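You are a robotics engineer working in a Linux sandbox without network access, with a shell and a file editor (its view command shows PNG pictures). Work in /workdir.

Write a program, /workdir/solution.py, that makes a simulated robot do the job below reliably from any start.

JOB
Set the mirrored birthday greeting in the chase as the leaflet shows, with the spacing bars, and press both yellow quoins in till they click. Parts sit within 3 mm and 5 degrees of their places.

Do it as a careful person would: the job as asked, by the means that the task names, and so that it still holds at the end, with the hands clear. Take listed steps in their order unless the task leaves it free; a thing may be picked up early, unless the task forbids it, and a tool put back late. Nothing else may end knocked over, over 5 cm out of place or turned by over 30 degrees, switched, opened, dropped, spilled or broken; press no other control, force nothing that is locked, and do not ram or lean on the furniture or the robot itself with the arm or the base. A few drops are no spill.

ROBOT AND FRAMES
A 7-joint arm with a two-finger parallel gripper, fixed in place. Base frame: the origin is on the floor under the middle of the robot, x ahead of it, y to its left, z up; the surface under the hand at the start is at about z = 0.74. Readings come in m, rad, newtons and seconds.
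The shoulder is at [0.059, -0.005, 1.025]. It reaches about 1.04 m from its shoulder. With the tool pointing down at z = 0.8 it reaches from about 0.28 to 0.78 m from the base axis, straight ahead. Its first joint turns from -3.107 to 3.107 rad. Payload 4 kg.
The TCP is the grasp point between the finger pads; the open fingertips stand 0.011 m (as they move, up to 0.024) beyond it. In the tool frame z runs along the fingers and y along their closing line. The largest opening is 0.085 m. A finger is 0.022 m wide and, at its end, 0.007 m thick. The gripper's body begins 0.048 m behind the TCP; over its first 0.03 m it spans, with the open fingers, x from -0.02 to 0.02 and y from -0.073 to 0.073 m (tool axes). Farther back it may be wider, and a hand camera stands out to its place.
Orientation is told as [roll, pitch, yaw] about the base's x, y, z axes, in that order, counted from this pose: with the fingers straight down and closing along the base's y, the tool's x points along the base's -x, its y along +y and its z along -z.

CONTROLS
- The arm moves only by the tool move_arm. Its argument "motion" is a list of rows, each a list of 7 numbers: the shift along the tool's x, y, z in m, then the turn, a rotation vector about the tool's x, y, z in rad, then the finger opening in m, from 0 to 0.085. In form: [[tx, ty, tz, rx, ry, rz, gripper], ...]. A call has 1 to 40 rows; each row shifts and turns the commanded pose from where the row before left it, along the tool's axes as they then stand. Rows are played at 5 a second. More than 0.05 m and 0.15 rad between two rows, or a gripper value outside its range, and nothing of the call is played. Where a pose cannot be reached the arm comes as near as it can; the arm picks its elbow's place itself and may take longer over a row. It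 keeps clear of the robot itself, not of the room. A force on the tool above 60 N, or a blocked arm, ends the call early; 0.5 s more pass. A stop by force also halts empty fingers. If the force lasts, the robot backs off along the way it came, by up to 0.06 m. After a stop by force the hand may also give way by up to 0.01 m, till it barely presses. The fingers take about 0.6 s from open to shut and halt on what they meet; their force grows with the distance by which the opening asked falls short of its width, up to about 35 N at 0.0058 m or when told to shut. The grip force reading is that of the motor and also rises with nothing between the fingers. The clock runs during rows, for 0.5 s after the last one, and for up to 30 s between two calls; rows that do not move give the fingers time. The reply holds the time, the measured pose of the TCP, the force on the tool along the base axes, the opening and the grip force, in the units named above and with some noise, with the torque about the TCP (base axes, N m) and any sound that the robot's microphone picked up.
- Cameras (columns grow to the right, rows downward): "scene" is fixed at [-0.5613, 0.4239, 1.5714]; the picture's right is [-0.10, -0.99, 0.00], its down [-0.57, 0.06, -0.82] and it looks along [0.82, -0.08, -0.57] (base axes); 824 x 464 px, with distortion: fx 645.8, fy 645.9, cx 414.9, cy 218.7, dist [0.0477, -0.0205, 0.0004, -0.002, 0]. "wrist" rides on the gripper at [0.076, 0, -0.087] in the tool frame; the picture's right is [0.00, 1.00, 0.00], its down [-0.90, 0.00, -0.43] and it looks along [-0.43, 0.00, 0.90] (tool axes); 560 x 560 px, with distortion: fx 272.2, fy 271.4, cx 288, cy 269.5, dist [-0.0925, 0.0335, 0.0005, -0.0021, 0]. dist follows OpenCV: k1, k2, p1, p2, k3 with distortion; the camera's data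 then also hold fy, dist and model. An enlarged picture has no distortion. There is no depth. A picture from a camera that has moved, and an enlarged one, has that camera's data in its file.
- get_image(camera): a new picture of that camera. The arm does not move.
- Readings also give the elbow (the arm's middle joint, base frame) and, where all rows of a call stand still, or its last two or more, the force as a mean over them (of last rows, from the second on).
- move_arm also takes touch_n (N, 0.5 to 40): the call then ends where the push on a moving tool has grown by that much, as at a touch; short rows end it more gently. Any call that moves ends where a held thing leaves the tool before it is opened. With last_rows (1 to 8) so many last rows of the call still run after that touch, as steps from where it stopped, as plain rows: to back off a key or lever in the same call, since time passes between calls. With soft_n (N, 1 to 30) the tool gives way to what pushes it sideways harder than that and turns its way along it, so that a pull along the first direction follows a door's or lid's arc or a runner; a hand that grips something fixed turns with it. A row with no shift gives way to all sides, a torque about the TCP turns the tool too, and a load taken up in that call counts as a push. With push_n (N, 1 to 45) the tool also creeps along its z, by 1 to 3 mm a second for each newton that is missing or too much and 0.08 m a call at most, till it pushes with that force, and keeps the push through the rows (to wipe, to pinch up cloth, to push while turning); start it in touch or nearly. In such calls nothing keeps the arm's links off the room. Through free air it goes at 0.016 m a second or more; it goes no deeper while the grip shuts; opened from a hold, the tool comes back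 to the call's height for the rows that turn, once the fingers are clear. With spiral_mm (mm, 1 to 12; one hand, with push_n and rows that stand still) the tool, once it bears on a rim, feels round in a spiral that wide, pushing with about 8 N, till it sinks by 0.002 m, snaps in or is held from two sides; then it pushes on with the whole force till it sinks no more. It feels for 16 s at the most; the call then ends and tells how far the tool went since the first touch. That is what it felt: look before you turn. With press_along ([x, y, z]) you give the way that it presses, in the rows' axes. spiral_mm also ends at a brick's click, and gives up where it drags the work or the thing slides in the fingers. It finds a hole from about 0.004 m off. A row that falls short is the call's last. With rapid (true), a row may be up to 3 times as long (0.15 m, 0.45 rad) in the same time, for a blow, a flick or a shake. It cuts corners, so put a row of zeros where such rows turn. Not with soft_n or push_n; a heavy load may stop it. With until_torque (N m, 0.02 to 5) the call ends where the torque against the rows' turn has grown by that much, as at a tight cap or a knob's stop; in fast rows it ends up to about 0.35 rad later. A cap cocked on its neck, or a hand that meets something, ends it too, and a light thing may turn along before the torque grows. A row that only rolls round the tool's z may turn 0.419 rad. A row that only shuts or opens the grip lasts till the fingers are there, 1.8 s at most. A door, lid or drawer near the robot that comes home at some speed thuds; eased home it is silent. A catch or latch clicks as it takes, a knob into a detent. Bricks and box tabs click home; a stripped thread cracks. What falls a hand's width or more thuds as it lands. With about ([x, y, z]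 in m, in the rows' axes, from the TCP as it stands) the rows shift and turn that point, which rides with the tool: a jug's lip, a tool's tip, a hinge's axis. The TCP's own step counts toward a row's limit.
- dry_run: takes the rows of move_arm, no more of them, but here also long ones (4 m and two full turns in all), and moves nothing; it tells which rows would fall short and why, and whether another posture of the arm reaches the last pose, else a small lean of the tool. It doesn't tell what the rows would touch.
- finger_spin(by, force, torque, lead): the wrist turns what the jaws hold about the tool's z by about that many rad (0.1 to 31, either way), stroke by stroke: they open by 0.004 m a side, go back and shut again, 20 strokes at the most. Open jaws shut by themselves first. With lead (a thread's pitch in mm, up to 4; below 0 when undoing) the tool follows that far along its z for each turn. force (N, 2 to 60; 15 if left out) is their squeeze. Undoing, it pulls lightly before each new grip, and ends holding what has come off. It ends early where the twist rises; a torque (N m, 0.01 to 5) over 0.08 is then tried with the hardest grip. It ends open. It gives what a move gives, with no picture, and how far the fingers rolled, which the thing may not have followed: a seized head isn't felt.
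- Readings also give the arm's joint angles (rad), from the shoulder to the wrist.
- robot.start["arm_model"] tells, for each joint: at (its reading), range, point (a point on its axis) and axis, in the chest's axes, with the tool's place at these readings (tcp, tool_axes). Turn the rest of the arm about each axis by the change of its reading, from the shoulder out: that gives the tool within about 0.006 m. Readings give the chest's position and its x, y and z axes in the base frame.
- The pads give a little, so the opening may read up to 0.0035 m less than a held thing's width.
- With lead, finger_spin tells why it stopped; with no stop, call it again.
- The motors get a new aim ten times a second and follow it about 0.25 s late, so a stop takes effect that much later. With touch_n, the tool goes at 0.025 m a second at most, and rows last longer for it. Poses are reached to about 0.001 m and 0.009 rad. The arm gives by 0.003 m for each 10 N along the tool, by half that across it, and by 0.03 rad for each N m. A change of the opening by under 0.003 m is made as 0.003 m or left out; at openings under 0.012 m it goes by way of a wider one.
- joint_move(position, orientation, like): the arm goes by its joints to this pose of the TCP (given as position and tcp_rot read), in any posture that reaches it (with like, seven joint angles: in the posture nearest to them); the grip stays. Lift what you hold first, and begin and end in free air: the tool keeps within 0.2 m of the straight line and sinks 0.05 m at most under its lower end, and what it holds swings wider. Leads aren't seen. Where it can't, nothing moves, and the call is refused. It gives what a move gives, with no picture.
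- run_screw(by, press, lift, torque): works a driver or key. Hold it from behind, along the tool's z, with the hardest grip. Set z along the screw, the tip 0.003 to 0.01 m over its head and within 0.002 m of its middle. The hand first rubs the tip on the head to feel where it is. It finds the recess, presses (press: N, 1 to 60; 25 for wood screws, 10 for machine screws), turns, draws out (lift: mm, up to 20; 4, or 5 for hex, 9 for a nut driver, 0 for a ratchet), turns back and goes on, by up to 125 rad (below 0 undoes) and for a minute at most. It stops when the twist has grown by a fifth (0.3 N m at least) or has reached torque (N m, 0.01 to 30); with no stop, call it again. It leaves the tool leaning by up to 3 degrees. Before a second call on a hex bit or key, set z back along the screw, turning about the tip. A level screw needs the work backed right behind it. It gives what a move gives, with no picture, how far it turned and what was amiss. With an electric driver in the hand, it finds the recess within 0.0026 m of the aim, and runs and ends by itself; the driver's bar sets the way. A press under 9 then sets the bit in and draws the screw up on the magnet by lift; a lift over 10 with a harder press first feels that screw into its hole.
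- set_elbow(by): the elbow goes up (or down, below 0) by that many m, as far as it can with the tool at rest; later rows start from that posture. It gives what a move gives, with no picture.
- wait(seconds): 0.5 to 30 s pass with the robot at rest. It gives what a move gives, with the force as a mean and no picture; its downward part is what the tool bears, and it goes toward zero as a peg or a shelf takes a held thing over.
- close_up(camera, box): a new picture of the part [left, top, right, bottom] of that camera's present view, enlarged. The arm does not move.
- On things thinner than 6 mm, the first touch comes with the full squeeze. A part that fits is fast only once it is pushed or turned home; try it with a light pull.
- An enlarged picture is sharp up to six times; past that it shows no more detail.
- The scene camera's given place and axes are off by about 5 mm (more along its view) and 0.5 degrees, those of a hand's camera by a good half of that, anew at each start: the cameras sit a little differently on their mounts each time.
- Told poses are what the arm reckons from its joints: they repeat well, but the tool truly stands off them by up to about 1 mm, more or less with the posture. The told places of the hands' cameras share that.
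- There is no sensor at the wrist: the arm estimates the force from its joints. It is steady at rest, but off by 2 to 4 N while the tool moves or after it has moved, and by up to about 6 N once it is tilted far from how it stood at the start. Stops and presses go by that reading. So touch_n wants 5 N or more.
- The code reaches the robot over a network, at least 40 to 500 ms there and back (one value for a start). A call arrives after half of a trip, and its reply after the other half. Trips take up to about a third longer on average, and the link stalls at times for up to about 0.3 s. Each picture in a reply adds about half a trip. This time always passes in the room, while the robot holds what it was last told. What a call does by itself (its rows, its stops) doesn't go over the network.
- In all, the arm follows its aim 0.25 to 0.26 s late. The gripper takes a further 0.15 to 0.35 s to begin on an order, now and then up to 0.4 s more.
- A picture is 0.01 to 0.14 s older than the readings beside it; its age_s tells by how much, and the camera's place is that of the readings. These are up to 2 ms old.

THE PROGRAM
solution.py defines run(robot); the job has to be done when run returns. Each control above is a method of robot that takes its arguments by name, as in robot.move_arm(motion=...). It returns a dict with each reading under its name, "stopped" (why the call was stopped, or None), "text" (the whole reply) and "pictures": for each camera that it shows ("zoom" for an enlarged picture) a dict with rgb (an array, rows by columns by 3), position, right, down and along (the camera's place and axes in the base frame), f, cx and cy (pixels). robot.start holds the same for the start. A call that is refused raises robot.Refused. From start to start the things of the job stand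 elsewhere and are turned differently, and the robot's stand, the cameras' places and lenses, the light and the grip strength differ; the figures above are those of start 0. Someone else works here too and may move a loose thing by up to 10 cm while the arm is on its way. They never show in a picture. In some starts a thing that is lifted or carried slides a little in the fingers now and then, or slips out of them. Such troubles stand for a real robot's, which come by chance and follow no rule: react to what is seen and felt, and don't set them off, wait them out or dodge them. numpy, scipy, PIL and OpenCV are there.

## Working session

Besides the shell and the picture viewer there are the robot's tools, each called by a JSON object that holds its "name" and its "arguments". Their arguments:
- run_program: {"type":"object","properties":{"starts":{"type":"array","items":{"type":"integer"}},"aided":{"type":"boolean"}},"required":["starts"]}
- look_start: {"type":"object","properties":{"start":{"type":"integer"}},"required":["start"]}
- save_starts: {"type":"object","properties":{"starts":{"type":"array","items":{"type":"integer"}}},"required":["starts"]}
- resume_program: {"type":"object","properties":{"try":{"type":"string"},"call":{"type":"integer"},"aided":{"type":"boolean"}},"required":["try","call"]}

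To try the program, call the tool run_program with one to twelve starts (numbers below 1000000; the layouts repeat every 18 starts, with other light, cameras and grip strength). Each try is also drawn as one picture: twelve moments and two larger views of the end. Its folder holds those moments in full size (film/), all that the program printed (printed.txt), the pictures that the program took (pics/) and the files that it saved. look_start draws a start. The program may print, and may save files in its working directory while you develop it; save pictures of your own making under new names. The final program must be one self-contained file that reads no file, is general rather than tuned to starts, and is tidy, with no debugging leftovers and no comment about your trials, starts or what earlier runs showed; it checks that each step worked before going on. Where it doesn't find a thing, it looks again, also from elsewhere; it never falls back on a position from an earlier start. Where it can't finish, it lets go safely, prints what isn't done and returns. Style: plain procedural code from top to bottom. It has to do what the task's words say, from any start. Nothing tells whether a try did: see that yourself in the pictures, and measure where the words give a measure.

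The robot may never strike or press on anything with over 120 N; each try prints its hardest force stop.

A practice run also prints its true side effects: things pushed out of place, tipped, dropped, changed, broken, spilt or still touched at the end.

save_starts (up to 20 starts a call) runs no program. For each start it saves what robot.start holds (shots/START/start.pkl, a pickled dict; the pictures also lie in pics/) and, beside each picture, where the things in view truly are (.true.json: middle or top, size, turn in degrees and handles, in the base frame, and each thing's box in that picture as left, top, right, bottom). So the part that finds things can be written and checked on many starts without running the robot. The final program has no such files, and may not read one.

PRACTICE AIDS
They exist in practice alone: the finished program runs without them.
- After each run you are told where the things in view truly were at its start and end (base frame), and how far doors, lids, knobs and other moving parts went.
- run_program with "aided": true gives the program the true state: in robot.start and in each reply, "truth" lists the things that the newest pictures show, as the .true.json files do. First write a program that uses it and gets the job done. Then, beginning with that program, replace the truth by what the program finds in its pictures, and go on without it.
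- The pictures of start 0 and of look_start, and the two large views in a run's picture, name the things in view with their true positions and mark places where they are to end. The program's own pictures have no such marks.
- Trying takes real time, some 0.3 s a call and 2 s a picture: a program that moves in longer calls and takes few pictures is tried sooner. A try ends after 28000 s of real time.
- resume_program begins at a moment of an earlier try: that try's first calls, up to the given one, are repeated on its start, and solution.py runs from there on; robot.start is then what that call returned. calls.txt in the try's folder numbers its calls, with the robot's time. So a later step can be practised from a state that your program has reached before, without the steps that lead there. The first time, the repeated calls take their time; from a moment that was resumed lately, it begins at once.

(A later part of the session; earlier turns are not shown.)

{"name": "run_program", "arguments": {"starts": [40000,40001,40002,40003,40004,40005,40006,40007,40008]}}

```text
start 40000: the program ran to its end; ended at 1941 s after 835 calls; force stops 0; side effects: none; picture: runs/062_start40000/film.png
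truly, at the start (base frame, m): steel chase middle [0.571, 0.286, 0.75], turned -135.0 degrees; star block middle [0.738, 0.068, 0.761], turned -9.0 degrees; letter h block middle [0.319, 0.509, 0.761], turned -52.0 degrees; letter a block middle [0.326, 0.597, 0.761], turned -49.0 degrees; letter p block middle [0.381, 0.411, 0.761], turned -112.0 degrees; letter p block middle [0.661, 0.059, 0.761], turned -58.0 degrees; letter y block middle [0.285, 0.397, 0.761], turned -80.0 degrees; star block middle [0.459, 0.436, 0.761], turned 165.0 degrees; letter b block middle [0.347, 0.363, 0.761], turned -164.0 degrees; letter i block middle [0.224, 0.497, 0.761], turned -76.0 degrees; letter r block middle [0.681, 0.01, 0.761], turned 135.0 degrees; letter t block middle [0.262, 0.456, 0.761], turned -41.0 degrees; letter h block middle [0.371, 0.641, 0.758], turned 170.0 degrees; letter d block middle [0.604, 0.101, 0.761], turned 117.0 degrees; letter a block middle [0.18, 0.524, 0.758], turned -109.0 degrees; letter y block middle [0.47, 0.535, 0.758], turned 127.0 degrees
truly, at the end (base frame, m): steel chase middle [0.571, 0.286, 0.75], turned -135.0 degrees; star block middle [0.646, 0.304, 0.758], turned -135.0 degrees; letter h block middle [0.56, 0.218, 0.758], turned -135.0 degrees; letter a block middle [0.578, 0.236, 0.758], turned -135.0 degrees; letter p block middle [0.609, 0.268, 0.758], turned -135.0 degrees; letter p block middle [0.594, 0.253, 0.758], turned -135.0 degrees; letter y block middle [0.626, 0.284, 0.758], turned -135.0 degrees; star block middle [0.54, 0.198, 0.758], turned -135.0 degrees; letter b block middle [0.504, 0.23, 0.758], turned -135.0 degrees; letter i block middle [0.516, 0.242, 0.758], turned -135.0 degrees; letter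 r block middle [0.528, 0.254, 0.758], turned -135.0 degrees; letter t block middle [0.543, 0.269, 0.758], turned -135.0 degrees; letter h block middle [0.559, 0.285, 0.758], turned -135.0 degrees; letter d block middle [0.576, 0.302, 0.758], turned -135.0 degrees; letter a block middle [0.594, 0.321, 0.758], turned -135.0 degrees; letter y block middle [0.613, 0.339, 0.758], turned -135.0 degrees
The forme is set and both quoins have clicked.

start 40001: the program ran to its end; ended at 2003 s after 854 calls; force stops 0; side effects: none; picture: runs/062_start40001/film.png
truly, at the start (base frame, m): steel chase middle [0.571, 0.383, 0.75], turned -46.0 degrees; star block middle [0.619, 0.077, 0.756], turned -144.0 degrees; letter h block middle [0.285, 0.569, 0.761], turned 55.0 degrees; letter a block middle [0.216, 0.464, 0.752], turned -139.0 degrees; letter p block middle [0.176, 0.542, 0.761], turned 106.0 degrees; letter p block middle [0.694, 0.105, 0.761], turned 131.0 degrees; letter y block middle [0.409, 0.565, 0.761], turned 104.0 degrees; star block middle [0.438, 0.485, 0.761], turned 173.0 degrees; letter b block middle [0.472, 0.565, 0.761], turned -32.0 degrees; letter i block middle [0.303, 0.49, 0.761], turned 28.0 degrees; letter r block middle [0.834, 0.042, 0.755], turned 175.0 degrees; letter t block middle [0.261, 0.513, 0.761], turned -35.0 degrees; letter h block middle [0.292, 0.683, 0.761], turned -63.0 degrees; letter d block middle [0.603, 0.166, 0.761], turned 171.0 degrees; letter a block middle [0.256, 0.642, 0.761], turned -140.0 degrees; letter y block middle [0.35, 0.51, 0.761], turned 64.0 degrees
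truly, at the end (base frame, m): steel chase middle [0.571, 0.383, 0.75], turned -46.0 degrees; star block middle [0.554, 0.458, 0.758], turned -46.0 degrees; letter h block middle [0.638, 0.37, 0.758], turned -46.0 degrees; letter a block middle [0.536, 0.408, 0.758], turned -46.0 degrees; letter p block middle [0.59, 0.421, 0.758], turned -46.0 degrees; letter p block middle [0.604, 0.406, 0.758], turned -46.0 degrees; letter y block middle [0.518, 0.427, 0.758], turned -46.0 degrees; star block middle [0.657, 0.35, 0.758], turned -46.0 degrees; letter b block middle [0.625, 0.314, 0.758], turned -46.0 degrees; letter i block middle [0.613, 0.327, 0.758], turned 134.0 degrees; letter r block middle [0.601, 0.339, 0.758], turned -46.0 degrees; letter t block middle [0.587, 0.355, 0.758], turned -46.0 degrees; letter h block middle [0.571, 0.371, 0.758], turned -46.0 degrees; letter d block middle [0.554, 0.389, 0.758], turned -46.0 degrees; letter a block middle [0.621, 0.388, 0.758], turned -46.0 degrees; letter y block middle [0.574, 0.438, 0.758], turned -46.0 degrees
The forme is set and both quoins have clicked.

start 40002: the program ran to its end; ended at 1650 s after 836 calls; force stops 0; side effects: none; picture: runs/062_start40002/film.png
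truly, at the start (base frame, m): steel chase middle [0.527, -0.129, 0.75], turned -41.0 degrees; star block middle [0.327, -0.539, 0.752], turned -112.0 degrees; letter h block middle [0.43, 0.161, 0.761], turned -70.0 degrees; letter a block middle [0.387, 0.226, 0.761], turned 3.0 degrees; letter p block middle [0.594, 0.167, 0.761], turned 125.0 degrees; letter p block middle [0.31, -0.437, 0.752], turned -111.0 degrees; letter y block middle [0.598, 0.274, 0.761], turned -50.0 degrees; star block middle [0.475, 0.051, 0.761], turned -44.0 degrees; letter b block middle [0.499, 0.128, 0.761], turned -19.0 degrees; letter i block middle [0.526, 0.222, 0.761], turned -169.0 degrees; letter r block middle [0.465, -0.506, 0.761], turned -83.0 degrees; letter t block middle [0.337, 0.146, 0.752], turned 45.0 degrees; letter h block middle [0.563, 0.099, 0.761], turned 66.0 degrees; letter d block middle [0.396, -0.355, 0.761], turned 69.0 degrees; letter a block middle [0.412, 0.062, 0.761], turned 1.0 degrees; letter y block middle [0.554, 0.035, 0.761], turned 121.0 degrees
truly, at the end (base frame, m): steel chase middle [0.527, -0.129, 0.75], turned -41.0 degrees; star block middle [0.503, -0.057, 0.758], turned -41.0 degrees; letter h block middle [0.529, -0.142, 0.758], turned -41.0 degrees; letter a block middle [0.491, -0.109, 0.758], turned -41.0 degrees; letter p block middle [0.558, -0.104, 0.758], turned -41.0 degrees; letter p block middle [0.542, -0.09, 0.758], turned -41.0 degrees; letter y block middle [0.47, -0.092, 0.758], turned -41.0 degrees; star block middle [0.616, -0.154, 0.758], turned -41.0 degrees; letter b block middle [0.588, -0.193, 0.758], turned -41.0 degrees; letter i block middle [0.575, -0.182, 0.758], turned 139.0 degrees; letter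 r block middle [0.562, -0.17, 0.758], turned -41.0 degrees; letter t block middle [0.546, -0.156, 0.758], turned -41.0 degrees; letter h block middle [0.596, -0.136, 0.758], turned -41.0 degrees; letter d block middle [0.51, -0.126, 0.758], turned -41.0 degrees; letter a block middle [0.576, -0.119, 0.758], turned -41.0 degrees; letter y block middle [0.524, -0.075, 0.758], turned -41.0 degrees
The grip on the letter Y missed.
The forme is set and both quoins have clicked.

start 40003: the program ran to its end; ended at 2010 s after 932 calls; force stops 0; side effects: none; picture: runs/062_start40003/film.png
truly, at the start (base frame, m): steel chase middle [0.492, -0.071, 0.75], turned -91.0 degrees; star block middle [0.344, -0.522, 0.752], turned -85.0 degrees; letter h block middle [0.504, 0.226, 0.761], turned -96.0 degrees; letter a block middle [0.402, 0.293, 0.761], turned -88.0 degrees; letter p block middle [0.576, 0.216, 0.761], turned -78.0 degrees; letter p block middle [0.306, -0.329, 0.752], turned 88.0 degrees; letter y block middle [0.573, 0.163, 0.761], turned -30.0 degrees; star block middle [0.506, 0.122, 0.761], turned -157.0 degrees; letter b block middle [0.568, 0.099, 0.761], turned -51.0 degrees; letter i block middle [0.484, 0.279, 0.761], turned -171.0 degrees; letter r block middle [0.314, -0.439, 0.752], turned -124.0 degrees; letter t block middle [0.55, 0.299, 0.761], turned 10.0 degrees; letter h block middle [0.629, 0.302, 0.752], turned -2.0 degrees; letter d block middle [0.41, -0.259, 0.761], turned -58.0 degrees; letter a block middle [0.434, 0.112, 0.761], turned 146.0 degrees; letter y block middle [0.45, 0.174, 0.761], turned 147.0 degrees
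truly, at the end (base frame, m): steel chase middle [0.492, -0.071, 0.75], turned -91.0 degrees; star block middle [0.533, -0.006, 0.758], turned -91.0 degrees; letter h block middle [0.531, -0.128, 0.758], turned -91.0 degrees; letter a block middle [0.484, -0.03, 0.758], turned -91.0 degrees; letter p block middle [0.531, -0.078, 0.758], turned -91.0 degrees; letter p block middle [0.532, -0.057, 0.758], turned -91.0 degrees; letter y block middle [0.532, -0.034, 0.758], turned -91.0 degrees; star block middle [0.53, -0.155, 0.758], turned -91.0 degrees; letter b block middle [0.482, -0.158, 0.758], turned -91.0 degrees; letter i block middle [0.482, -0.141, 0.758], turned -91.0 degrees; letter r block middle [0.483, -0.124, 0.758], turned -91.0 degrees; letter t block middle [0.483, -0.102, 0.758], turned -91.0 degrees; letter h block middle [0.483, -0.08, 0.758], turned -91.0 degrees; letter d block middle [0.484, -0.056, 0.758], turned -91.0 degrees; letter a block middle [0.531, -0.102, 0.758], turned -91.0 degrees; letter y block middle [0.485, -0.003, 0.758], turned -91.0 degrees
The letter A slipped out of the fingers.
The letter P slipped out of the fingers.
The letter R slipped out of the fingers.
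The forme is set and both quoins have clicked.

start 40004: the program ran to its end; ended at 1834 s after 803 calls; force stops 0; side effects: none; picture: runs/062_start40004/film.png
truly, at the start (base frame, m): steel chase middle [0.479, 0.353, 0.75], turned 105.0 degrees; star block middle [0.478, 0.038, 0.752], turned -15.0 degrees; letter h block middle [0.213, 0.543, 0.761], turned -54.0 degrees; letter a block middle [0.115, 0.537, 0.761], turned -47.0 degrees; letter p block middle [0.292, 0.604, 0.761], turned 157.0 degrees; letter p block middle [0.61, 0.076, 0.761], turned 23.0 degrees; letter y block middle [0.38, 0.512, 0.761], turned -51.0 degrees; star block middle [0.232, 0.337, 0.757], turned 13.0 degrees; letter b block middle [0.34, 0.579, 0.761], turned -126.0 degrees; letter i block middle [0.186, 0.609, 0.761], turned -48.0 degrees; letter r block middle [0.534, 0.067, 0.761], turned -31.0 degrees; letter t block middle [0.158, 0.507, 0.761], turned -149.0 degrees; letter h block middle [0.265, 0.516, 0.761], turned 157.0 degrees; letter d block middle [0.544, 0.132, 0.761], turned -147.0 degrees; letter a block middle [0.214, 0.442, 0.761], turned -137.0 degrees; letter y block middle [0.334, 0.454, 0.761], turned 175.0 degrees
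truly, at the end (base frame, m): steel chase middle [0.479, 0.353, 0.75], turned 105.0 degrees; star block middle [0.419, 0.423, 0.758], turned 105.0 degrees; letter h block middle [0.484, 0.364, 0.758], turned 105.0 degrees; letter a block middle [0.497, 0.315, 0.758], turned 105.0 degrees; letter p block middle [0.444, 0.329, 0.758], turned 105.0 degrees; letter p block middle [0.439, 0.349, 0.758], turned 105.0 degrees; letter y block middle [0.504, 0.29, 0.758], turned 105.0 degrees; star block middle [0.457, 0.279, 0.758], turned 105.0 degrees; letter b block middle [0.464, 0.44, 0.758], turned 105.0 degrees; letter i block middle [0.469, 0.423, 0.758], turned -75.0 degrees; letter r block middle [0.473, 0.406, 0.758], turned 105.0 degrees; letter t block middle [0.479, 0.385, 0.758], turned 105.0 degrees; letter h block middle [0.426, 0.397, 0.758], turned 105.0 degrees; letter d block middle [0.491, 0.341, 0.758], turned 105.0 degrees; letter a block middle [0.432, 0.373, 0.758], turned 105.0 degrees; letter y block middle [0.45, 0.306, 0.758], turned 105.0 degrees
The quoin caught on its way in.
The forme is set and both quoins have clicked.

start 40005: the program ran to its end; ended at 1941 s after 921 calls; force stops 0; side effects: none; picture: runs/062_start40005/film.png
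truly, at the start (base frame, m): steel chase middle [0.445, 0.358, 0.75], turned -47.0 degrees; star block middle [0.579, -0.038, 0.752], turned 175.0 degrees; letter h block middle [0.158, 0.503, 0.761], turned 38.0 degrees; letter a block middle [0.112, 0.527, 0.761], turned -43.0 degrees; letter p block middle [0.241, 0.318, 0.75], turned 90.0 degrees; letter p block middle [0.526, -0.005, 0.752], turned 12.0 degrees; letter y block middle [0.29, 0.525, 0.761], turned -135.0 degrees; star block middle [0.373, 0.515, 0.761], turned -24.0 degrees; letter b block middle [0.358, 0.572, 0.758], turned -63.0 degrees; letter i block middle [0.216, 0.562, 0.761], turned 136.0 degrees; letter r block middle [0.537, 0.096, 0.761], turned -87.0 degrees; letter t block middle [0.113, 0.456, 0.758], turned 175.0 degrees; letter h block middle [0.272, 0.639, 0.761], turned 141.0 degrees; letter d block middle [0.513, 0.158, 0.761], turned 98.0 degrees; letter a block middle [0.289, 0.433, 0.761], turned -42.0 degrees; letter y block middle [0.196, 0.409, 0.761], turned 155.0 degrees
truly, at the end (base frame, m): steel chase middle [0.445, 0.358, 0.75], turned -47.0 degrees; star block middle [0.531, 0.323, 0.758], turned -47.0 degrees; letter h block middle [0.513, 0.343, 0.758], turned -47.0 degrees; letter a block middle [0.495, 0.362, 0.758], turned -47.0 degrees; letter p block middle [0.465, 0.395, 0.758], turned -47.0 degrees; letter p block middle [0.479, 0.379, 0.758], turned -47.0 degrees; letter y block middle [0.449, 0.412, 0.758], turned -47.0 degrees; star block middle [0.43, 0.433, 0.758], turned -47.0 degrees; letter b block middle [0.498, 0.288, 0.758], turned -47.0 degrees; letter i block middle [0.487, 0.3, 0.758], turned -47.0 degrees; letter r block middle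 [0.475, 0.313, 0.758], turned -47.0 degrees; letter t block middle [0.46, 0.329, 0.758], turned -47.0 degrees; letter h block middle [0.445, 0.345, 0.758], turned -47.0 degrees; letter d block middle [0.429, 0.363, 0.758], turned -47.0 degrees; letter a block middle [0.411, 0.382, 0.758], turned -47.0 degrees; letter y block middle [0.393, 0.402, 0.758], turned -47.0 degrees
The grip on the letter P missed.
The brown bar slipped out of the fingers.
The brown bar slipped out of the fingers.
The brown bar slipped out of the fingers.
The red bar slipped out of the fingers.
The forme is set and both quoins have clicked.

start 40006: the program ran to its end; ended at 1945 s after 900 calls; force stops 0; side effects: none; picture: runs/062_start40006/film.png
truly, at the start (base frame, m): steel chase middle [0.528, -0.039, 0.75], turned -92.0 degrees; star block middle [0.343, -0.384, 0.757], turned 155.0 degrees; letter h block middle [0.335, 0.349, 0.752], turned -142.0 degrees; letter a block middle [0.336, 0.269, 0.752], turned -55.0 degrees; letter p block middle [0.574, 0.274, 0.761], turned -164.0 degrees; letter p block middle [0.397, -0.459, 0.75], turned -96.0 degrees; letter y block middle [0.402, 0.223, 0.761], turned -93.0 degrees; star block middle [0.574, 0.219, 0.761], turned -178.0 degrees; letter b block middle [0.568, 0.136, 0.761], turned -67.0 degrees; letter i block middle [0.469, 0.276, 0.761], turned -176.0 degrees; letter r block middle [0.313, -0.457, 0.752], turned -166.0 degrees; letter t block middle [0.415, 0.324, 0.761], turned -48.0 degrees; letter h block middle [0.556, 0.365, 0.761], turned 72.0 degrees; letter d block middle [0.331, -0.232, 0.752], turned -162.0 degrees; letter a block middle [0.402, 0.163, 0.761], turned -89.0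 degrees; letter y block middle [0.502, 0.225, 0.761], turned -63.0 degrees
truly, at the end (base frame, m): steel chase middle [0.528, -0.039, 0.75], turned -92.0 degrees; star block middle [0.57, 0.025, 0.758], turned -92.0 degrees; letter h block middle [0.519, -0.048, 0.758], turned -92.0 degrees; letter a block middle [0.567, -0.071, 0.758], turned -92.0 degrees; letter p block middle [0.567, -0.047, 0.758], turned -92.0 degrees; letter p block middle [0.568, -0.026, 0.758], turned -92.0 degrees; letter y block middle [0.569, -0.003, 0.758], turned -92.0 degrees; star block middle [0.565, -0.124, 0.758], turned -92.0 degrees; letter b block middle [0.517, -0.126, 0.758], turned -92.0 degrees; letter i block middle [0.518, -0.109, 0.758], turned 88.0 degrees; letter r block middle [0.518, -0.092, 0.758], turned -92.0 degrees; letter t block middle [0.519, -0.07, 0.758], turned -92.0 degrees; letter h block middle [0.566, -0.097, 0.758], turned -92.0 degrees; letter d block middle [0.52, -0.024, 0.758], turned -92.0 degrees; letter a block middle [0.521, 0.002, 0.758], turned -92.0 degrees; letter y block middle [0.522, 0.029, 0.758], turned -92.0 degrees
The star block slipped out of the fingers.
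The letter P slipped out of the fingers.
The red bar slipped out of the fingers.
The silver bar slipped out of the fingers.
The forme is set and both quoins have clicked.

start 40007: the program ran to its end; ended at 1698 s after 823 calls; force stops 0; side effects: none; picture: runs/062_start40007/film.png
truly, at the start (base frame, m): steel chase middle [0.543, 0.301, 0.75], turned -43.0 degrees; star block middle [0.796, 0.021, 0.761], turned 107.0 degrees; letter h block middle [0.281, 0.539, 0.761], turned -74.0 degrees; letter a block middle [0.237, 0.506, 0.761], turned 55.0 degrees; letter p block middle [0.376, 0.397, 0.761], turned 33.0 degrees; letter p block middle [0.678, -0.082, 0.752], turned -60.0 degrees; letter y block middle [0.303, 0.407, 0.761], turned -48.0 degrees; star block middle [0.47, 0.443, 0.761], turned -29.0 degrees; letter b block middle [0.436, 0.596, 0.751], turned -51.0 degrees; letter i block middle [0.234, 0.383, 0.752], turned 107.0 degrees; letter r block middle [0.791, -0.07, 0.752], turned -50.0 degrees; letter t block middle [0.177, 0.441, 0.752], turned -93.0 degrees; letter h block middle [0.366, 0.617, 0.761], turned -111.0 degrees; letter d block middle [0.688, 0.223, 0.758], turned -86.0 degrees; letter a block middle [0.346, 0.364, 0.761], turned -44.0 degrees; letter y block middle [0.404, 0.462, 0.761], turned -145.0 degrees
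truly, at the end (base frame, m): steel chase middle [0.543, 0.301, 0.75], turned -43.0 degrees; star block middle [0.522, 0.375, 0.758], turned -43.0 degrees; letter h block middle [0.611, 0.291, 0.758], turned -43.0 degrees; letter a block middle [0.593, 0.309, 0.758], turned -43.0 degrees; letter p block middle [0.575, 0.325, 0.758], turned -43.0 degrees; letter p block middle [0.56, 0.34, 0.758], turned -43.0 degrees; letter y block middle [0.543, 0.356, 0.758], turned -43.0 degrees; star block middle [0.631, 0.273, 0.758], turned -43.0 degrees; letter b block middle [0.601, 0.235, 0.758], turned -43.0 degrees; letter i block middle [0.589, 0.247, 0.758], turned -43.0 degrees; letter r block middle [0.576, 0.259, 0.758], turned -43.0 degrees; letter t block middle [0.56, 0.273, 0.758], turned -43.0 degrees; letter h block middle [0.544, 0.288, 0.758], turned -43.0 degrees; letter d block middle [0.526, 0.305, 0.758], turned -43.0 degrees; letter a block middle [0.507, 0.323, 0.758], turned -43.0 degrees; letter y block middle [0.488, 0.341, 0.758], turned -43.0 degrees
The forme is set and both quoins have clicked.

start 40008: the program ran to its end; ended at 1886 s after 883 calls; force stops 0; side effects: none; picture: runs/062_start40008/film.png
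truly, at the start (base frame, m): steel chase middle [0.48, 0.312, 0.75], turned 61.0 degrees; star block middle [0.599, -0.076, 0.752], turned -36.0 degrees; letter h block middle [0.14, 0.416, 0.756], turned 118.0 degrees; letter a block middle [0.189, 0.45, 0.761], turned 66.0 degrees; letter p block middle [0.351, 0.563, 0.761], turned 31.0 degrees; letter p block middle [0.72, 0.018, 0.761], turned 113.0 degrees; letter y block middle [0.095, 0.507, 0.757], turned 94.0 degrees; star block middle [0.315, 0.411, 0.761], turned -50.0 degrees; letter b block middle [0.349, 0.472, 0.761], turned -125.0 degrees; letter i block middle [0.318, 0.516, 0.761], turned 134.0 degrees; letter r block middle [0.552, -0.021, 0.752], turned -134.0 degrees; letter t block middle [0.258, 0.593, 0.761], turned -68.0 degrees; letter h block middle [0.405, 0.535, 0.757], turned 144.0 degrees; letter d block middle [0.642, 0.242, 0.757], turned -165.0 degrees; letter a block middle [0.27, 0.376, 0.761], turned -77.0 degrees; letter y block middle [0.288, 0.462, 0.761], turned -50.0 degrees
truly, at the end (base frame, m): steel chase middle [0.528, 0.339, 0.75], turned 66.0 degrees; star block middle [0.465, 0.295, 0.758], turned 66.0 degrees; letter h block middle [0.514, 0.407, 0.758], turned 66.0 degrees; letter a block middle [0.519, 0.298, 0.758], turned 66.0 degrees; letter p block middle [0.486, 0.342, 0.758], turned 66.0 degrees; letter p block middle [0.494, 0.361, 0.758], turned 66.0 degrees; letter y block middle [0.477, 0.32, 0.758], turned 66.0 degrees; star block middle [0.525, 0.431, 0.758], turned 66.0 degrees; letter b block middle [0.571, 0.416, 0.758], turned 66.0 degrees; letter i block middle [0.564, 0.4, 0.758], turned 66.0 degrees; letter r block middle [0.557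, 0.384, 0.758], turned 66.0 degrees; letter t block middle [0.548, 0.364, 0.758], turned 66.0 degrees; letter h block middle [0.539, 0.344, 0.758], turned 66.0 degrees; letter d block middle [0.53, 0.322, 0.758], turned 66.0 degrees; letter a block middle [0.504, 0.383, 0.758], turned 66.0 degrees; letter y block middle [0.508, 0.274, 0.758], turned 66.0 degrees
The letter H slipped out of the fingers.
The forme is set and both quoins have clicked.
```

```bash
cd /workdir/runs; ls 062_start40008/pics | tail -4; head -c 700 062_start40008/pics/$(ls 062_start40008/pics | grep json | tail -1); echo; grep -n "chase \[" 059_start31085/trace.txt | awk -F'[][]' '{split($2,a," "); if (a[1]^2+a[2]^2>25) print}' | head; grep -c draw_chase 059_start31085/trace.txt; grep -l draw_chase 0[3-6]*/trace.txt | wc -l; grep -l "draw_chase True" 0[3-6]*/trace.txt
```

```text
946_zoom.json
946_zoom.png
948_zoom.json
948_zoom.png
{"position": [0.5832, 0.2832, 1.0001], "right": [-0.9189, 0.3946, -0.0029], "down": [0.3557, 0.8316, 0.4264], "along": [0.1706, 0.3907, -0.9046], "f": 461.5, "cx": 137.3, "cy": 490.6, "age_s": 0.129}
51:    chase [23.61 72.13] -0.69
0
0
```

{"name": "run_program", "arguments": {"starts": [40009,40010,40011,40012,40013,40014,40015,40016,40017]}}

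```text
start 40009: the program ran to its end; ended at 1944 s after 870 calls; force stops 0; side effects: none; picture: runs/063_start40009/film.png
truly, at the start (base frame, m): steel chase middle [0.462, 0.421, 0.75], turned -53.0 degrees; star block middle [0.602, -0.02, 0.752], turned 179.0 degrees; letter h block middle [0.219, 0.62, 0.761], turned -54.0 degrees; letter a block middle [0.088, 0.572, 0.758], turned 72.0 degrees; letter p block middle [0.363, 0.595, 0.761], turned -4.0 degrees; letter p block middle [0.601, 0.079, 0.761], turned -147.0 degrees; letter y block middle [0.199, 0.523, 0.761], turned -52.0 degrees; star block middle [0.297, 0.529, 0.761], turned -45.0 degrees; letter b block middle [0.157, 0.723, 0.751], turned -56.0 degrees; letter i block middle [0.18, 0.665, 0.761], turned -44.0 degrees; letter r block middle [0.533, 0.068, 0.752], turned -15.0 degrees; letter t block middle [0.157, 0.593, 0.761], turned 157.0 degrees; letter h block middle [0.121, 0.632, 0.761], turned 155.0 degrees; letter d block middle [0.516, 0.214, 0.761], turned 120.0 degrees; letter a block middle [0.28, 0.591, 0.761], turned 156.0 degrees; letter y block middle [0.298, 0.695, 0.761], turned 85.0 degrees
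truly, at the end (base frame, m): steel chase middle [0.462, 0.421, 0.75], turned -53.0 degrees; star block middle [0.454, 0.497, 0.758], turned -53.0 degrees; letter h block middle [0.461, 0.408, 0.758], turned -53.0 degrees; letter a block middle [0.43, 0.449, 0.758], turned -53.0 degrees; letter p block middle [0.485, 0.456, 0.758], turned -53.0 degrees; letter p block middle [0.498, 0.439, 0.758], turned -53.0 degrees; letter y block middle [0.471, 0.475, 0.758], turned -53.0 degrees; star block middle [0.544, 0.378, 0.758], turned -53.0 degrees; letter b block middle [0.508, 0.346, 0.758], turned -53.0 degrees; letter i block middle [0.498, 0.36, 0.758], turned -53.0 degrees; letter r block middle [0.487, 0.374, 0.758], turned -53.0 degrees; letter t block middle [0.474, 0.391, 0.758], turned -53.0 degrees; letter h block middle [0.528, 0.4, 0.758], turned -53.0 degrees; letter d block middle [0.446, 0.428, 0.758], turned -53.0 degrees; letter a block middle [0.512, 0.42, 0.758], turned -53.0 degrees; letter y block middle [0.414, 0.47, 0.758], turned -53.0 degrees
The forme is set and both quoins have clicked.

start 40010: the program ran to its end; ended at 1488 s after 723 calls; force stops 0; side effects: none; picture: runs/063_start40010/film.png
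truly, at the start (base frame, m): steel chase middle [0.441, 0.418, 0.75], turned -124.0 degrees; star block middle [0.55, 0.15, 0.761], turned -44.0 degrees; letter h block middle [0.249, 0.647, 0.761], turned 132.0 degrees; letter a block middle [0.196, 0.621, 0.761], turned 37.0 degrees; letter p block middle [0.294, 0.694, 0.761], turned -55.0 degrees; letter p block middle [0.546, 0.081, 0.757], turned 171.0 degrees; letter y block middle [0.356, 0.576, 0.761], turned -142.0 degrees; star block middle [0.275, 0.501, 0.761], turned -2.0 degrees; letter b block middle [0.073, 0.584, 0.761], turned 65.0 degrees; letter i block middle [0.207, 0.667, 0.761], turned -112.0 degrees; letter r block middle [0.704, 0.118, 0.761], turned 11.0 degrees; letter t block middle [0.168, 0.572, 0.761], turned 169.0 degrees; letter h block middle [0.227, 0.705, 0.761], turned -43.0 degrees; letter d block middle [0.508, 0.192, 0.761], turned -51.0 degrees; letter a block middle [0.206, 0.486, 0.761], turned -1.0 degrees; letter y block middle [0.262, 0.567, 0.761], turned -48.0 degrees
truly, at the end (base frame, m): steel chase middle [0.441, 0.418, 0.75], turned -124.0 degrees; star block middle [0.426, 0.327, 0.758], turned -124.0 degrees; letter h block middle [0.442, 0.349, 0.758], turned -124.0 degrees; letter a block middle [0.457, 0.457, 0.758], turned -124.0 degrees; letter p block middle [0.47, 0.39, 0.758], turned -124.0 degrees; letter p block middle [0.481, 0.407, 0.758], turned -124.0 degrees; letter y block middle [0.472, 0.479, 0.758], turned -124.0 degrees; star block middle [0.511, 0.45, 0.758], turned -124.0 degrees; letter b block middle [0.385, 0.351, 0.758], turned -124.0 degrees; letter i block middle [0.394, 0.365, 0.758], turned -124.0 degrees; letter r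 block middle [0.404, 0.379, 0.758], turned -124.0 degrees; letter t block middle [0.416, 0.397, 0.758], turned -124.0 degrees; letter h block middle [0.429, 0.415, 0.758], turned -124.0 degrees; letter d block middle [0.442, 0.435, 0.758], turned -124.0 degrees; letter a block middle [0.456, 0.37, 0.758], turned -124.0 degrees; letter y block middle [0.495, 0.427, 0.758], turned -124.0 degrees
The forme is set and both quoins have clicked.

start 40011: the program ran to its end; ended at 1593 s after 757 calls; force stops 0; side effects: none; picture: runs/063_start40011/film.png
truly, at the start (base frame, m): steel chase middle [0.52, -0.032, 0.75], turned 131.0 degrees; star block middle [0.38, -0.272, 0.761], turned -5.0 degrees; letter h block middle [0.492, 0.284, 0.761], turned -96.0 degrees; letter a block middle [0.353, 0.305, 0.752], turned 179.0 degrees; letter p block middle [0.59, 0.297, 0.761], turned -167.0 degrees; letter p block middle [0.416, -0.473, 0.752], turned 173.0 degrees; letter y block middle [0.53, 0.376, 0.761], turned -100.0 degrees; star block middle [0.533, 0.139, 0.761], turned -76.0 degrees; letter b block middle [0.605, 0.24, 0.761], turned -3.0 degrees; letter i block middle [0.493, 0.236, 0.761], turned 67.0 degrees; letter r block middle [0.45, -0.352, 0.761], turned 11.0 degrees; letter t block middle [0.552, 0.231, 0.761], turned -69.0 degrees; letter h block middle [0.611, 0.392, 0.757], turned -162.0 degrees; letter d block middle [0.433, -0.229, 0.761], turned -3.0 degrees; letter a block middle [0.382, 0.176, 0.761], turned 85.0 degrees; letter y block middle [0.433, 0.392, 0.756], turned 93.0 degrees
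truly, at the end (base frame, m): steel chase middle [0.52, -0.032, 0.75], turned 131.0 degrees; star block middle [0.435, 0.005, 0.758], turned 131.0 degrees; letter h block middle [0.453, -0.016, 0.758], turned 131.0 degrees; letter a block middle [0.47, -0.035, 0.758], turned 131.0 degrees; letter p block middle [0.485, -0.053, 0.758], turned 131.0 degrees; letter p block middle [0.499, -0.069, 0.758], turned 131.0 degrees; letter y block middle [0.515, -0.086, 0.758], turned 131.0 degrees; star block middle [0.533, -0.107, 0.758], turned 131.0 degrees; letter b block middle [0.468, 0.039, 0.758], turned 131.0 degrees; letter i block middle [0.48, 0.026, 0.758], turned -49.0 degrees; letter r block middle [0.491, 0.013, 0.758], turned 131.0 degrees; letter t block middle [0.505, -0.003, 0.758], turned 131.0 degrees; letter h block middle [0.52, -0.019, 0.758], turned 131.0 degrees; letter d block middle [0.536, -0.038, 0.758], turned 131.0 degrees; letter a block middle [0.553, -0.057, 0.758], turned 131.0 degrees; letter y block middle [0.571, -0.077, 0.758], turned 131.0 degrees
The forme is set and both quoins have clicked.

start 40012: the program ran to its end; ended at 1819 s after 831 calls; force stops 0; side effects: none; picture: runs/063_start40012/film.png
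truly, at the start (base frame, m): steel chase middle [0.495, 0.323, 0.75], turned 58.0 degrees; star block middle [0.679, -0.128, 0.752], turned 2.0 degrees; letter h block middle [0.255, 0.598, 0.761], turned 127.0 degrees; letter a block middle [0.148, 0.491, 0.761], turned -43.0 degrees; letter p block middle [0.334, 0.514, 0.761], turned -37.0 degrees; letter p block middle [0.579, 0.008, 0.761], turned 124.0 degrees; letter y block middle [0.088, 0.476, 0.757], turned 135.0 degrees; star block middle [0.33, 0.419, 0.761], turned -41.0 degrees; letter b block middle [0.376, 0.482, 0.761], turned 12.0 degrees; letter i block middle [0.296, 0.552, 0.761], turned -146.0 degrees; letter r block middle [0.517, -0.013, 0.752], turned -78.0 degrees; letter t block middle [0.17, 0.354, 0.752], turned 174.0 degrees; letter h block middle [0.395, 0.566, 0.752], turned -154.0 degrees; letter d block middle [0.466, 0.063, 0.752], turned 139.0 degrees; letter a block middle [0.267, 0.34, 0.761], turned -74.0 degrees; letter y block middle [0.272, 0.455, 0.761], turned -15.0 degrees
truly, at the end (base frame, m): steel chase middle [0.495, 0.323, 0.75], turned 58.0 degrees; star block middle [0.427, 0.288, 0.758], turned 58.0 degrees; letter h block middle [0.491, 0.392, 0.758], turned 58.0 degrees; letter a block middle [0.477, 0.37, 0.758], turned 58.0 degrees; letter p block middle [0.454, 0.332, 0.758], turned 58.0 degrees; letter p block middle [0.465, 0.35, 0.758], turned 58.0 degrees; letter y block middle [0.441, 0.312, 0.758], turned 58.0 degrees; star block middle [0.505, 0.415, 0.758], turned 58.0 degrees; letter b block middle [0.548, 0.393, 0.758], turned 58.0 degrees; letter i block middle [0.539, 0.379, 0.758], turned -122.0 degrees; letter r block middle [0.53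, 0.364, 0.758], turned 58.0 degrees; letter t block middle [0.518, 0.345, 0.758], turned 58.0 degrees; letter h block middle [0.507, 0.327, 0.758], turned 58.0 degrees; letter d block middle [0.494, 0.306, 0.758], turned 58.0 degrees; letter a block middle [0.48, 0.284, 0.758], turned 58.0 degrees; letter y block middle [0.466, 0.261, 0.758], turned 58.0 degrees
The grip on the letter A missed.
The forme is set and both quoins have clicked.

start 40013: the program ran to its end; ended at 2161 s after 1030 calls; force stops 0; side effects: none; picture: runs/063_start40013/film.png
truly, at the start (base frame, m): steel chase middle [0.5, 0.346, 0.75], turned -45.0 degrees; star block middle [0.596, -0.019, 0.752], turned -6.0 degrees; letter h block middle [0.281, 0.522, 0.761], turned -13.0 degrees; letter a block middle [0.199, 0.417, 0.752], turned -107.0 degrees; letter p block middle [0.38, 0.639, 0.75], turned 59.0 degrees; letter p block middle [0.696, 0.054, 0.761], turned 18.0 degrees; letter y block middle [0.156, 0.513, 0.761], turned -83.0 degrees; star block middle [0.337, 0.412, 0.761], turned 82.0 degrees; letter b block middle [0.436, 0.591, 0.751], turned -79.0 degrees; letter i block middle [0.203, 0.542, 0.761], turned 91.0 degrees; letter r block middle [0.624, 0.098, 0.761], turned -46.0 degrees; letter t block middle [0.247, 0.482, 0.761], turned -150.0 degrees; letter h block middle [0.301, 0.687, 0.761], turned -139.0 degrees; letter d block middle [0.606, 0.211, 0.758], turned -10.0 degrees; letter a block middle [0.477, 0.528, 0.758], turned -25.0 degrees; letter y block middle [0.313, 0.341, 0.758], turned 2.0 degrees
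truly, at the end (base frame, m): steel chase middle [0.5, 0.346, 0.75], turned -45.0 degrees; star block middle [0.587, 0.315, 0.758], turned -45.0 degrees; letter h block middle [0.568, 0.334, 0.758], turned -45.0 degrees; letter a block middle [0.55, 0.352, 0.758], turned -45.0 degrees; letter p block middle [0.519, 0.384, 0.758], turned -45.0 degrees; letter p block middle [0.533, 0.369, 0.758], turned -45.0 degrees; letter y block middle [0.502, 0.401, 0.758], turned -45.0 degrees; star block middle [0.482, 0.42, 0.758], turned -45.0 degrees; letter b block middle [0.556, 0.278, 0.758], turned -45.0 degrees; letter i block middle [0.544, 0.29, 0.758], turned -45.0 degrees; letter r block middle [0.532, 0.303, 0.758], turned -45.0 degrees; letter t block middle [0.517, 0.318, 0.758], turned -45.0 degrees; letter h block middle [0.501, 0.333, 0.758], turned -45.0 degrees; letter d block middle [0.484, 0.351, 0.758], turned -45.0 degrees; letter a block middle [0.466, 0.369, 0.758], turned -45.0 degrees; letter y block middle [0.447, 0.388, 0.758], turned -45.0 degrees
The grip on the letter P missed.
The letter A slipped out of the fingers.
The silver bar slipped out of the fingers.
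The quoin slipped out of the fingers.
The forme is set and both quoins have clicked.

start 40014: the program ran to its end; ended at 1748 s after 823 calls; force stops 0; side effects: none; picture: runs/063_start40014/film.png
truly, at the start (base frame, m): steel chase middle [0.548, 0.291, 0.75], turned -151.0 degrees; star block middle [0.733, -0.144, 0.752], turned 148.0 degrees; letter h block middle [0.305, 0.55, 0.761], turned -32.0 degrees; letter a block middle [0.257, 0.374, 0.757], turned 6.0 degrees; letter p block middle [0.217, 0.527, 0.761], turned 13.0 degrees; letter p block middle [0.616, 0.016, 0.757], turned -176.0 degrees; letter y block middle [0.346, 0.439, 0.761], turned 148.0 degrees; star block middle [0.435, 0.407, 0.761], turned -79.0 degrees; letter b block middle [0.414, 0.486, 0.761], turned -25.0 degrees; letter i block middle [0.185, 0.426, 0.746], turned 41.0 degrees; letter r block middle [0.775, -0.07, 0.758], turned 3.0 degrees; letter t block middle [0.292, 0.46, 0.761], turned -66.0 degrees; letter h block middle [0.366, 0.62, 0.761], turned 60.0 degrees; letter d block middle [0.825, 0.005, 0.761], turned 51.0 degrees; letter a block middle [0.4, 0.54, 0.761], turned 140.0 degrees; letter y block middle [0.499, 0.509, 0.757], turned 175.0 degrees
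truly, at the end (base frame, m): steel chase middle [0.548, 0.291, 0.75], turned -151.0 degrees; star block middle [0.624, 0.289, 0.758], turned -151.0 degrees; letter h block middle [0.518, 0.229, 0.758], turned -151.0 degrees; letter a block middle [0.579, 0.319, 0.758], turned -151.0 degrees; letter p block middle [0.561, 0.253, 0.758], turned -151.0 degrees; letter p block middle [0.579, 0.264, 0.758], turned -151.0 degrees; letter y block middle [0.6, 0.275, 0.758], turned -151.0 degrees; star block middle [0.494, 0.216, 0.758], turned -151.0 degrees; letter b block middle [0.467, 0.255, 0.758], turned -151.0 degrees; letter i block middle [0.482, 0.264, 0.758], turned -151.0 degrees; letter r block middle [0.497, 0.272, 0.758], turned -151.0 degrees; letter t block middle [0.516, 0.283, 0.758], turned -151.0 degrees; letter h block middle [0.535, 0.294, 0.758], turned -151.0 degrees; letter d block middle [0.557, 0.306, 0.758], turned -151.0 degrees; letter a block middle [0.54, 0.241, 0.758], turned -151.0 degrees; letter y block middle [0.602, 0.332, 0.758], turned -151.0 degrees
The forme is set and both quoins have clicked.

start 40015: the program ran to its end; ended at 1714 s after 828 calls; force stops 0; side effects: none; picture: runs/063_start40015/film.png
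truly, at the start (base frame, m): steel chase middle [0.482, -0.178, 0.75], turned 165.0 degrees; star block middle [0.272, -0.6, 0.752], turned -49.0 degrees; letter h block middle [0.292, 0.126, 0.756], turned -119.0 degrees; letter a block middle [0.435, 0.133, 0.761], turned -151.0 degrees; letter p block middle [0.459, 0.242, 0.758], turned -39.0 degrees; letter p block middle [0.283, -0.482, 0.752], turned 37.0 degrees; letter y block middle [0.529, 0.123, 0.761], turned 9.0 degrees; star block middle [0.488, 0.004, 0.761], turned -42.0 degrees; letter b block middle [0.528, 0.052, 0.761], turned 84.0 degrees; letter i block middle [0.344, 0.102, 0.761], turned -13.0 degrees; letter r block middle [0.382, -0.554, 0.761], turned -6.0 degrees; letter t block middle [0.351, 0.188, 0.761], turned 28.0 degrees; letter h block middle [0.547, 0.2, 0.761], turned -66.0 degrees; letter d block middle [0.349, -0.31, 0.752], turned -78.0 degrees; letter a block middle [0.35, 0.02, 0.761], turned -91.0 degrees; letter y block middle [0.407, 0.03, 0.761], turned 71.0 degrees
truly, at the end (base frame, m): steel chase middle [0.482, -0.178, 0.75], turned 165.0 degrees; star block middle [0.535, -0.234, 0.758], turned 165.0 degrees; letter h block middle [0.475, -0.168, 0.758], turned 165.0 degrees; letter a block middle [0.442, -0.209, 0.758], turned 165.0 degrees; letter p block middle [0.465, -0.215, 0.758], turned 165.0 degrees; letter p block middle [0.486, -0.22, 0.758], turned 165.0 degrees; letter y block middle [0.55, -0.188, 0.758], turned 165.0 degrees; star block middle [0.392, -0.195, 0.758], turned 165.0 degrees; letter b block middle [0.4, -0.148, 0.758], turned 165.0 degrees; letter i block middle [0.417, -0.152, 0.758], turned -15.0 degrees; letter r block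 middle [0.433, -0.157, 0.758], turned 165.0 degrees; letter t block middle [0.454, -0.162, 0.758], turned 165.0 degrees; letter h block middle [0.418, -0.202, 0.758], turned 165.0 degrees; letter d block middle [0.499, -0.174, 0.758], turned 165.0 degrees; letter a block middle [0.524, -0.181, 0.758], turned 165.0 degrees; letter y block middle [0.508, -0.226, 0.758], turned 165.0 degrees
The forme is set and both quoins have clicked.

start 40016: the program ran to its end; ended at 2477 s after 1166 calls; force stops 0; side effects: none; picture: runs/063_start40016/film.png
truly, at the start (base frame, m): steel chase middle [0.434, 0.418, 0.75], turned 26.0 degrees; star block middle [0.666, 0.051, 0.761], turned -32.0 degrees; letter h block middle [0.137, 0.479, 0.752], turned 155.0 degrees; letter a block middle [0.112, 0.598, 0.761], turned -43.0 degrees; letter p block middle [0.393, 0.592, 0.761], turned -176.0 degrees; letter p block middle [0.623, 0.151, 0.761], turned -161.0 degrees; letter y block middle [0.233, 0.444, 0.761], turned 172.0 degrees; star block middle [0.206, 0.525, 0.761], turned -141.0 degrees; letter b block middle [0.312, 0.586, 0.761], turned -120.0 degrees; letter i block middle [0.27, 0.628, 0.761], turned -65.0 degrees; letter r block middle [0.525, 0.06, 0.752], turned -90.0 degrees; letter t block middle [0.222, 0.571, 0.761], turned 59.0 degrees; letter h block middle [0.334, 0.691, 0.752], turned -126.0 degrees; letter d block middle [0.538, 0.206, 0.761], turned -138.0 degrees; letter a block middle [0.158, 0.686, 0.761], turned 100.0 degrees; letter y block middle [0.211, 0.76, 0.758], turned 35.0 degrees
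truly, at the end (base frame, m): steel chase middle [0.4, 0.372, 0.75], turned 24.0 degrees; star block middle [0.46, 0.442, 0.758], turned 24.0 degrees; letter h block middle [0.435, 0.431, 0.758], turned 24.0 degrees; letter a block middle [0.412, 0.421, 0.758], turned 24.0 degrees; letter p block middle [0.371, 0.402, 0.758], turned 24.0 degrees; letter p block middle [0.39, 0.411, 0.758], turned 24.0 degrees; letter y block middle [0.349, 0.392, 0.758], turned 24.0 degrees; star block middle [0.324, 0.381, 0.758], turned 24.0 degrees; letter b block middle [0.483, 0.4, 0.758], turned 24.0 degrees; letter i block middle [0.468, 0.393, 0.758], turned -156.0 degrees; letter r block middle [0.452, 0.386, 0.758], turned 24.0 degrees; letter t block middle [0.432, 0.377, 0.758], turned 24.0 degrees; letter h block middle [0.412, 0.368, 0.758], turned 24.0 degrees; letter d block middle [0.39, 0.358, 0.758], turned 24.0 degrees; letter a block middle [0.366, 0.347, 0.758], turned 24.0 degrees; letter y block middle [0.342, 0.336, 0.758], turned 24.0 degrees
The quoin caught on its way in.
The quoin caught on its way in.
The quoin caught on its way in.
The quoin caught on its way in.
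The quoin caught on its way in.
The forme is set and both quoins have clicked.

start 40017: the program ran to its end; ended at 2004 s after 787 calls; force stops 0; side effects: none; picture: runs/063_start40017/film.png
truly, at the start (base frame, m): steel chase middle [0.425, 0.381, 0.75], turned 34.0 degrees; star block middle [0.502, 0.018, 0.752], turned -26.0 degrees; letter h block middle [0.158, 0.572, 0.761], turned -48.0 degrees; letter a block middle [0.098, 0.585, 0.761], turned 29.0 degrees; letter p block middle [0.136, 0.449, 0.761], turned -145.0 degrees; letter p block middle [0.539, -0.015, 0.752], turned -56.0 degrees; letter y block middle [0.261, 0.573, 0.761], turned 28.0 degrees; star block middle [0.286, 0.633, 0.757], turned 19.0 degrees; letter b block middle [0.321, 0.528, 0.761], turned 158.0 degrees; letter i block middle [0.086, 0.489, 0.761], turned 15.0 degrees; letter r block middle [0.602, 0.002, 0.761], turned 46.0 degrees; letter t block middle [0.129, 0.528, 0.761], turned -148.0 degrees; letter h block middle [0.133, 0.677, 0.761], turned -11.0 degrees; letter d block middle [0.461, 0.163, 0.761], turned 51.0 degrees; letter a block middle [0.186, 0.477, 0.761], turned -180.0 degrees; letter y block middle [0.217, 0.647, 0.761], turned -39.0 degrees
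truly, at the end (base frame, m): steel chase middle [0.425, 0.381, 0.75], turned 34.0 degrees; star block middle [0.471, 0.461, 0.758], turned 34.0 degrees; letter h block middle [0.449, 0.446, 0.758], turned 34.0 degrees; letter a block middle [0.428, 0.432, 0.758], turned 34.0 degrees; letter p block middle [0.391, 0.406, 0.758], turned 34.0 degrees; letter p block middle [0.408, 0.418, 0.758], turned 34.0 degrees; letter y block middle [0.374, 0.336, 0.758], turned 34.0 degrees; star block middle [0.348, 0.377, 0.758], turned 34.0 degrees; letter b block middle [0.502, 0.424, 0.758], turned 34.0 degrees; letter i block middle [0.488, 0.414, 0.758], turned 34.0 degrees; letter r block middle [0.473, 0.404, 0.758], turned 34.0 degrees; letter t block middle [0.455, 0.392, 0.758], turned 34.0 degrees; letter h block middle [0.437, 0.38, 0.758], turned 34.0 degrees; letter d block middle [0.417, 0.366, 0.758], turned 34.0 degrees; letter a block middle [0.396, 0.351, 0.758], turned 34.0 degrees; letter y block middle [0.371, 0.393, 0.758], turned 34.0 degrees
The forme is set and both quoins have clicked.
```

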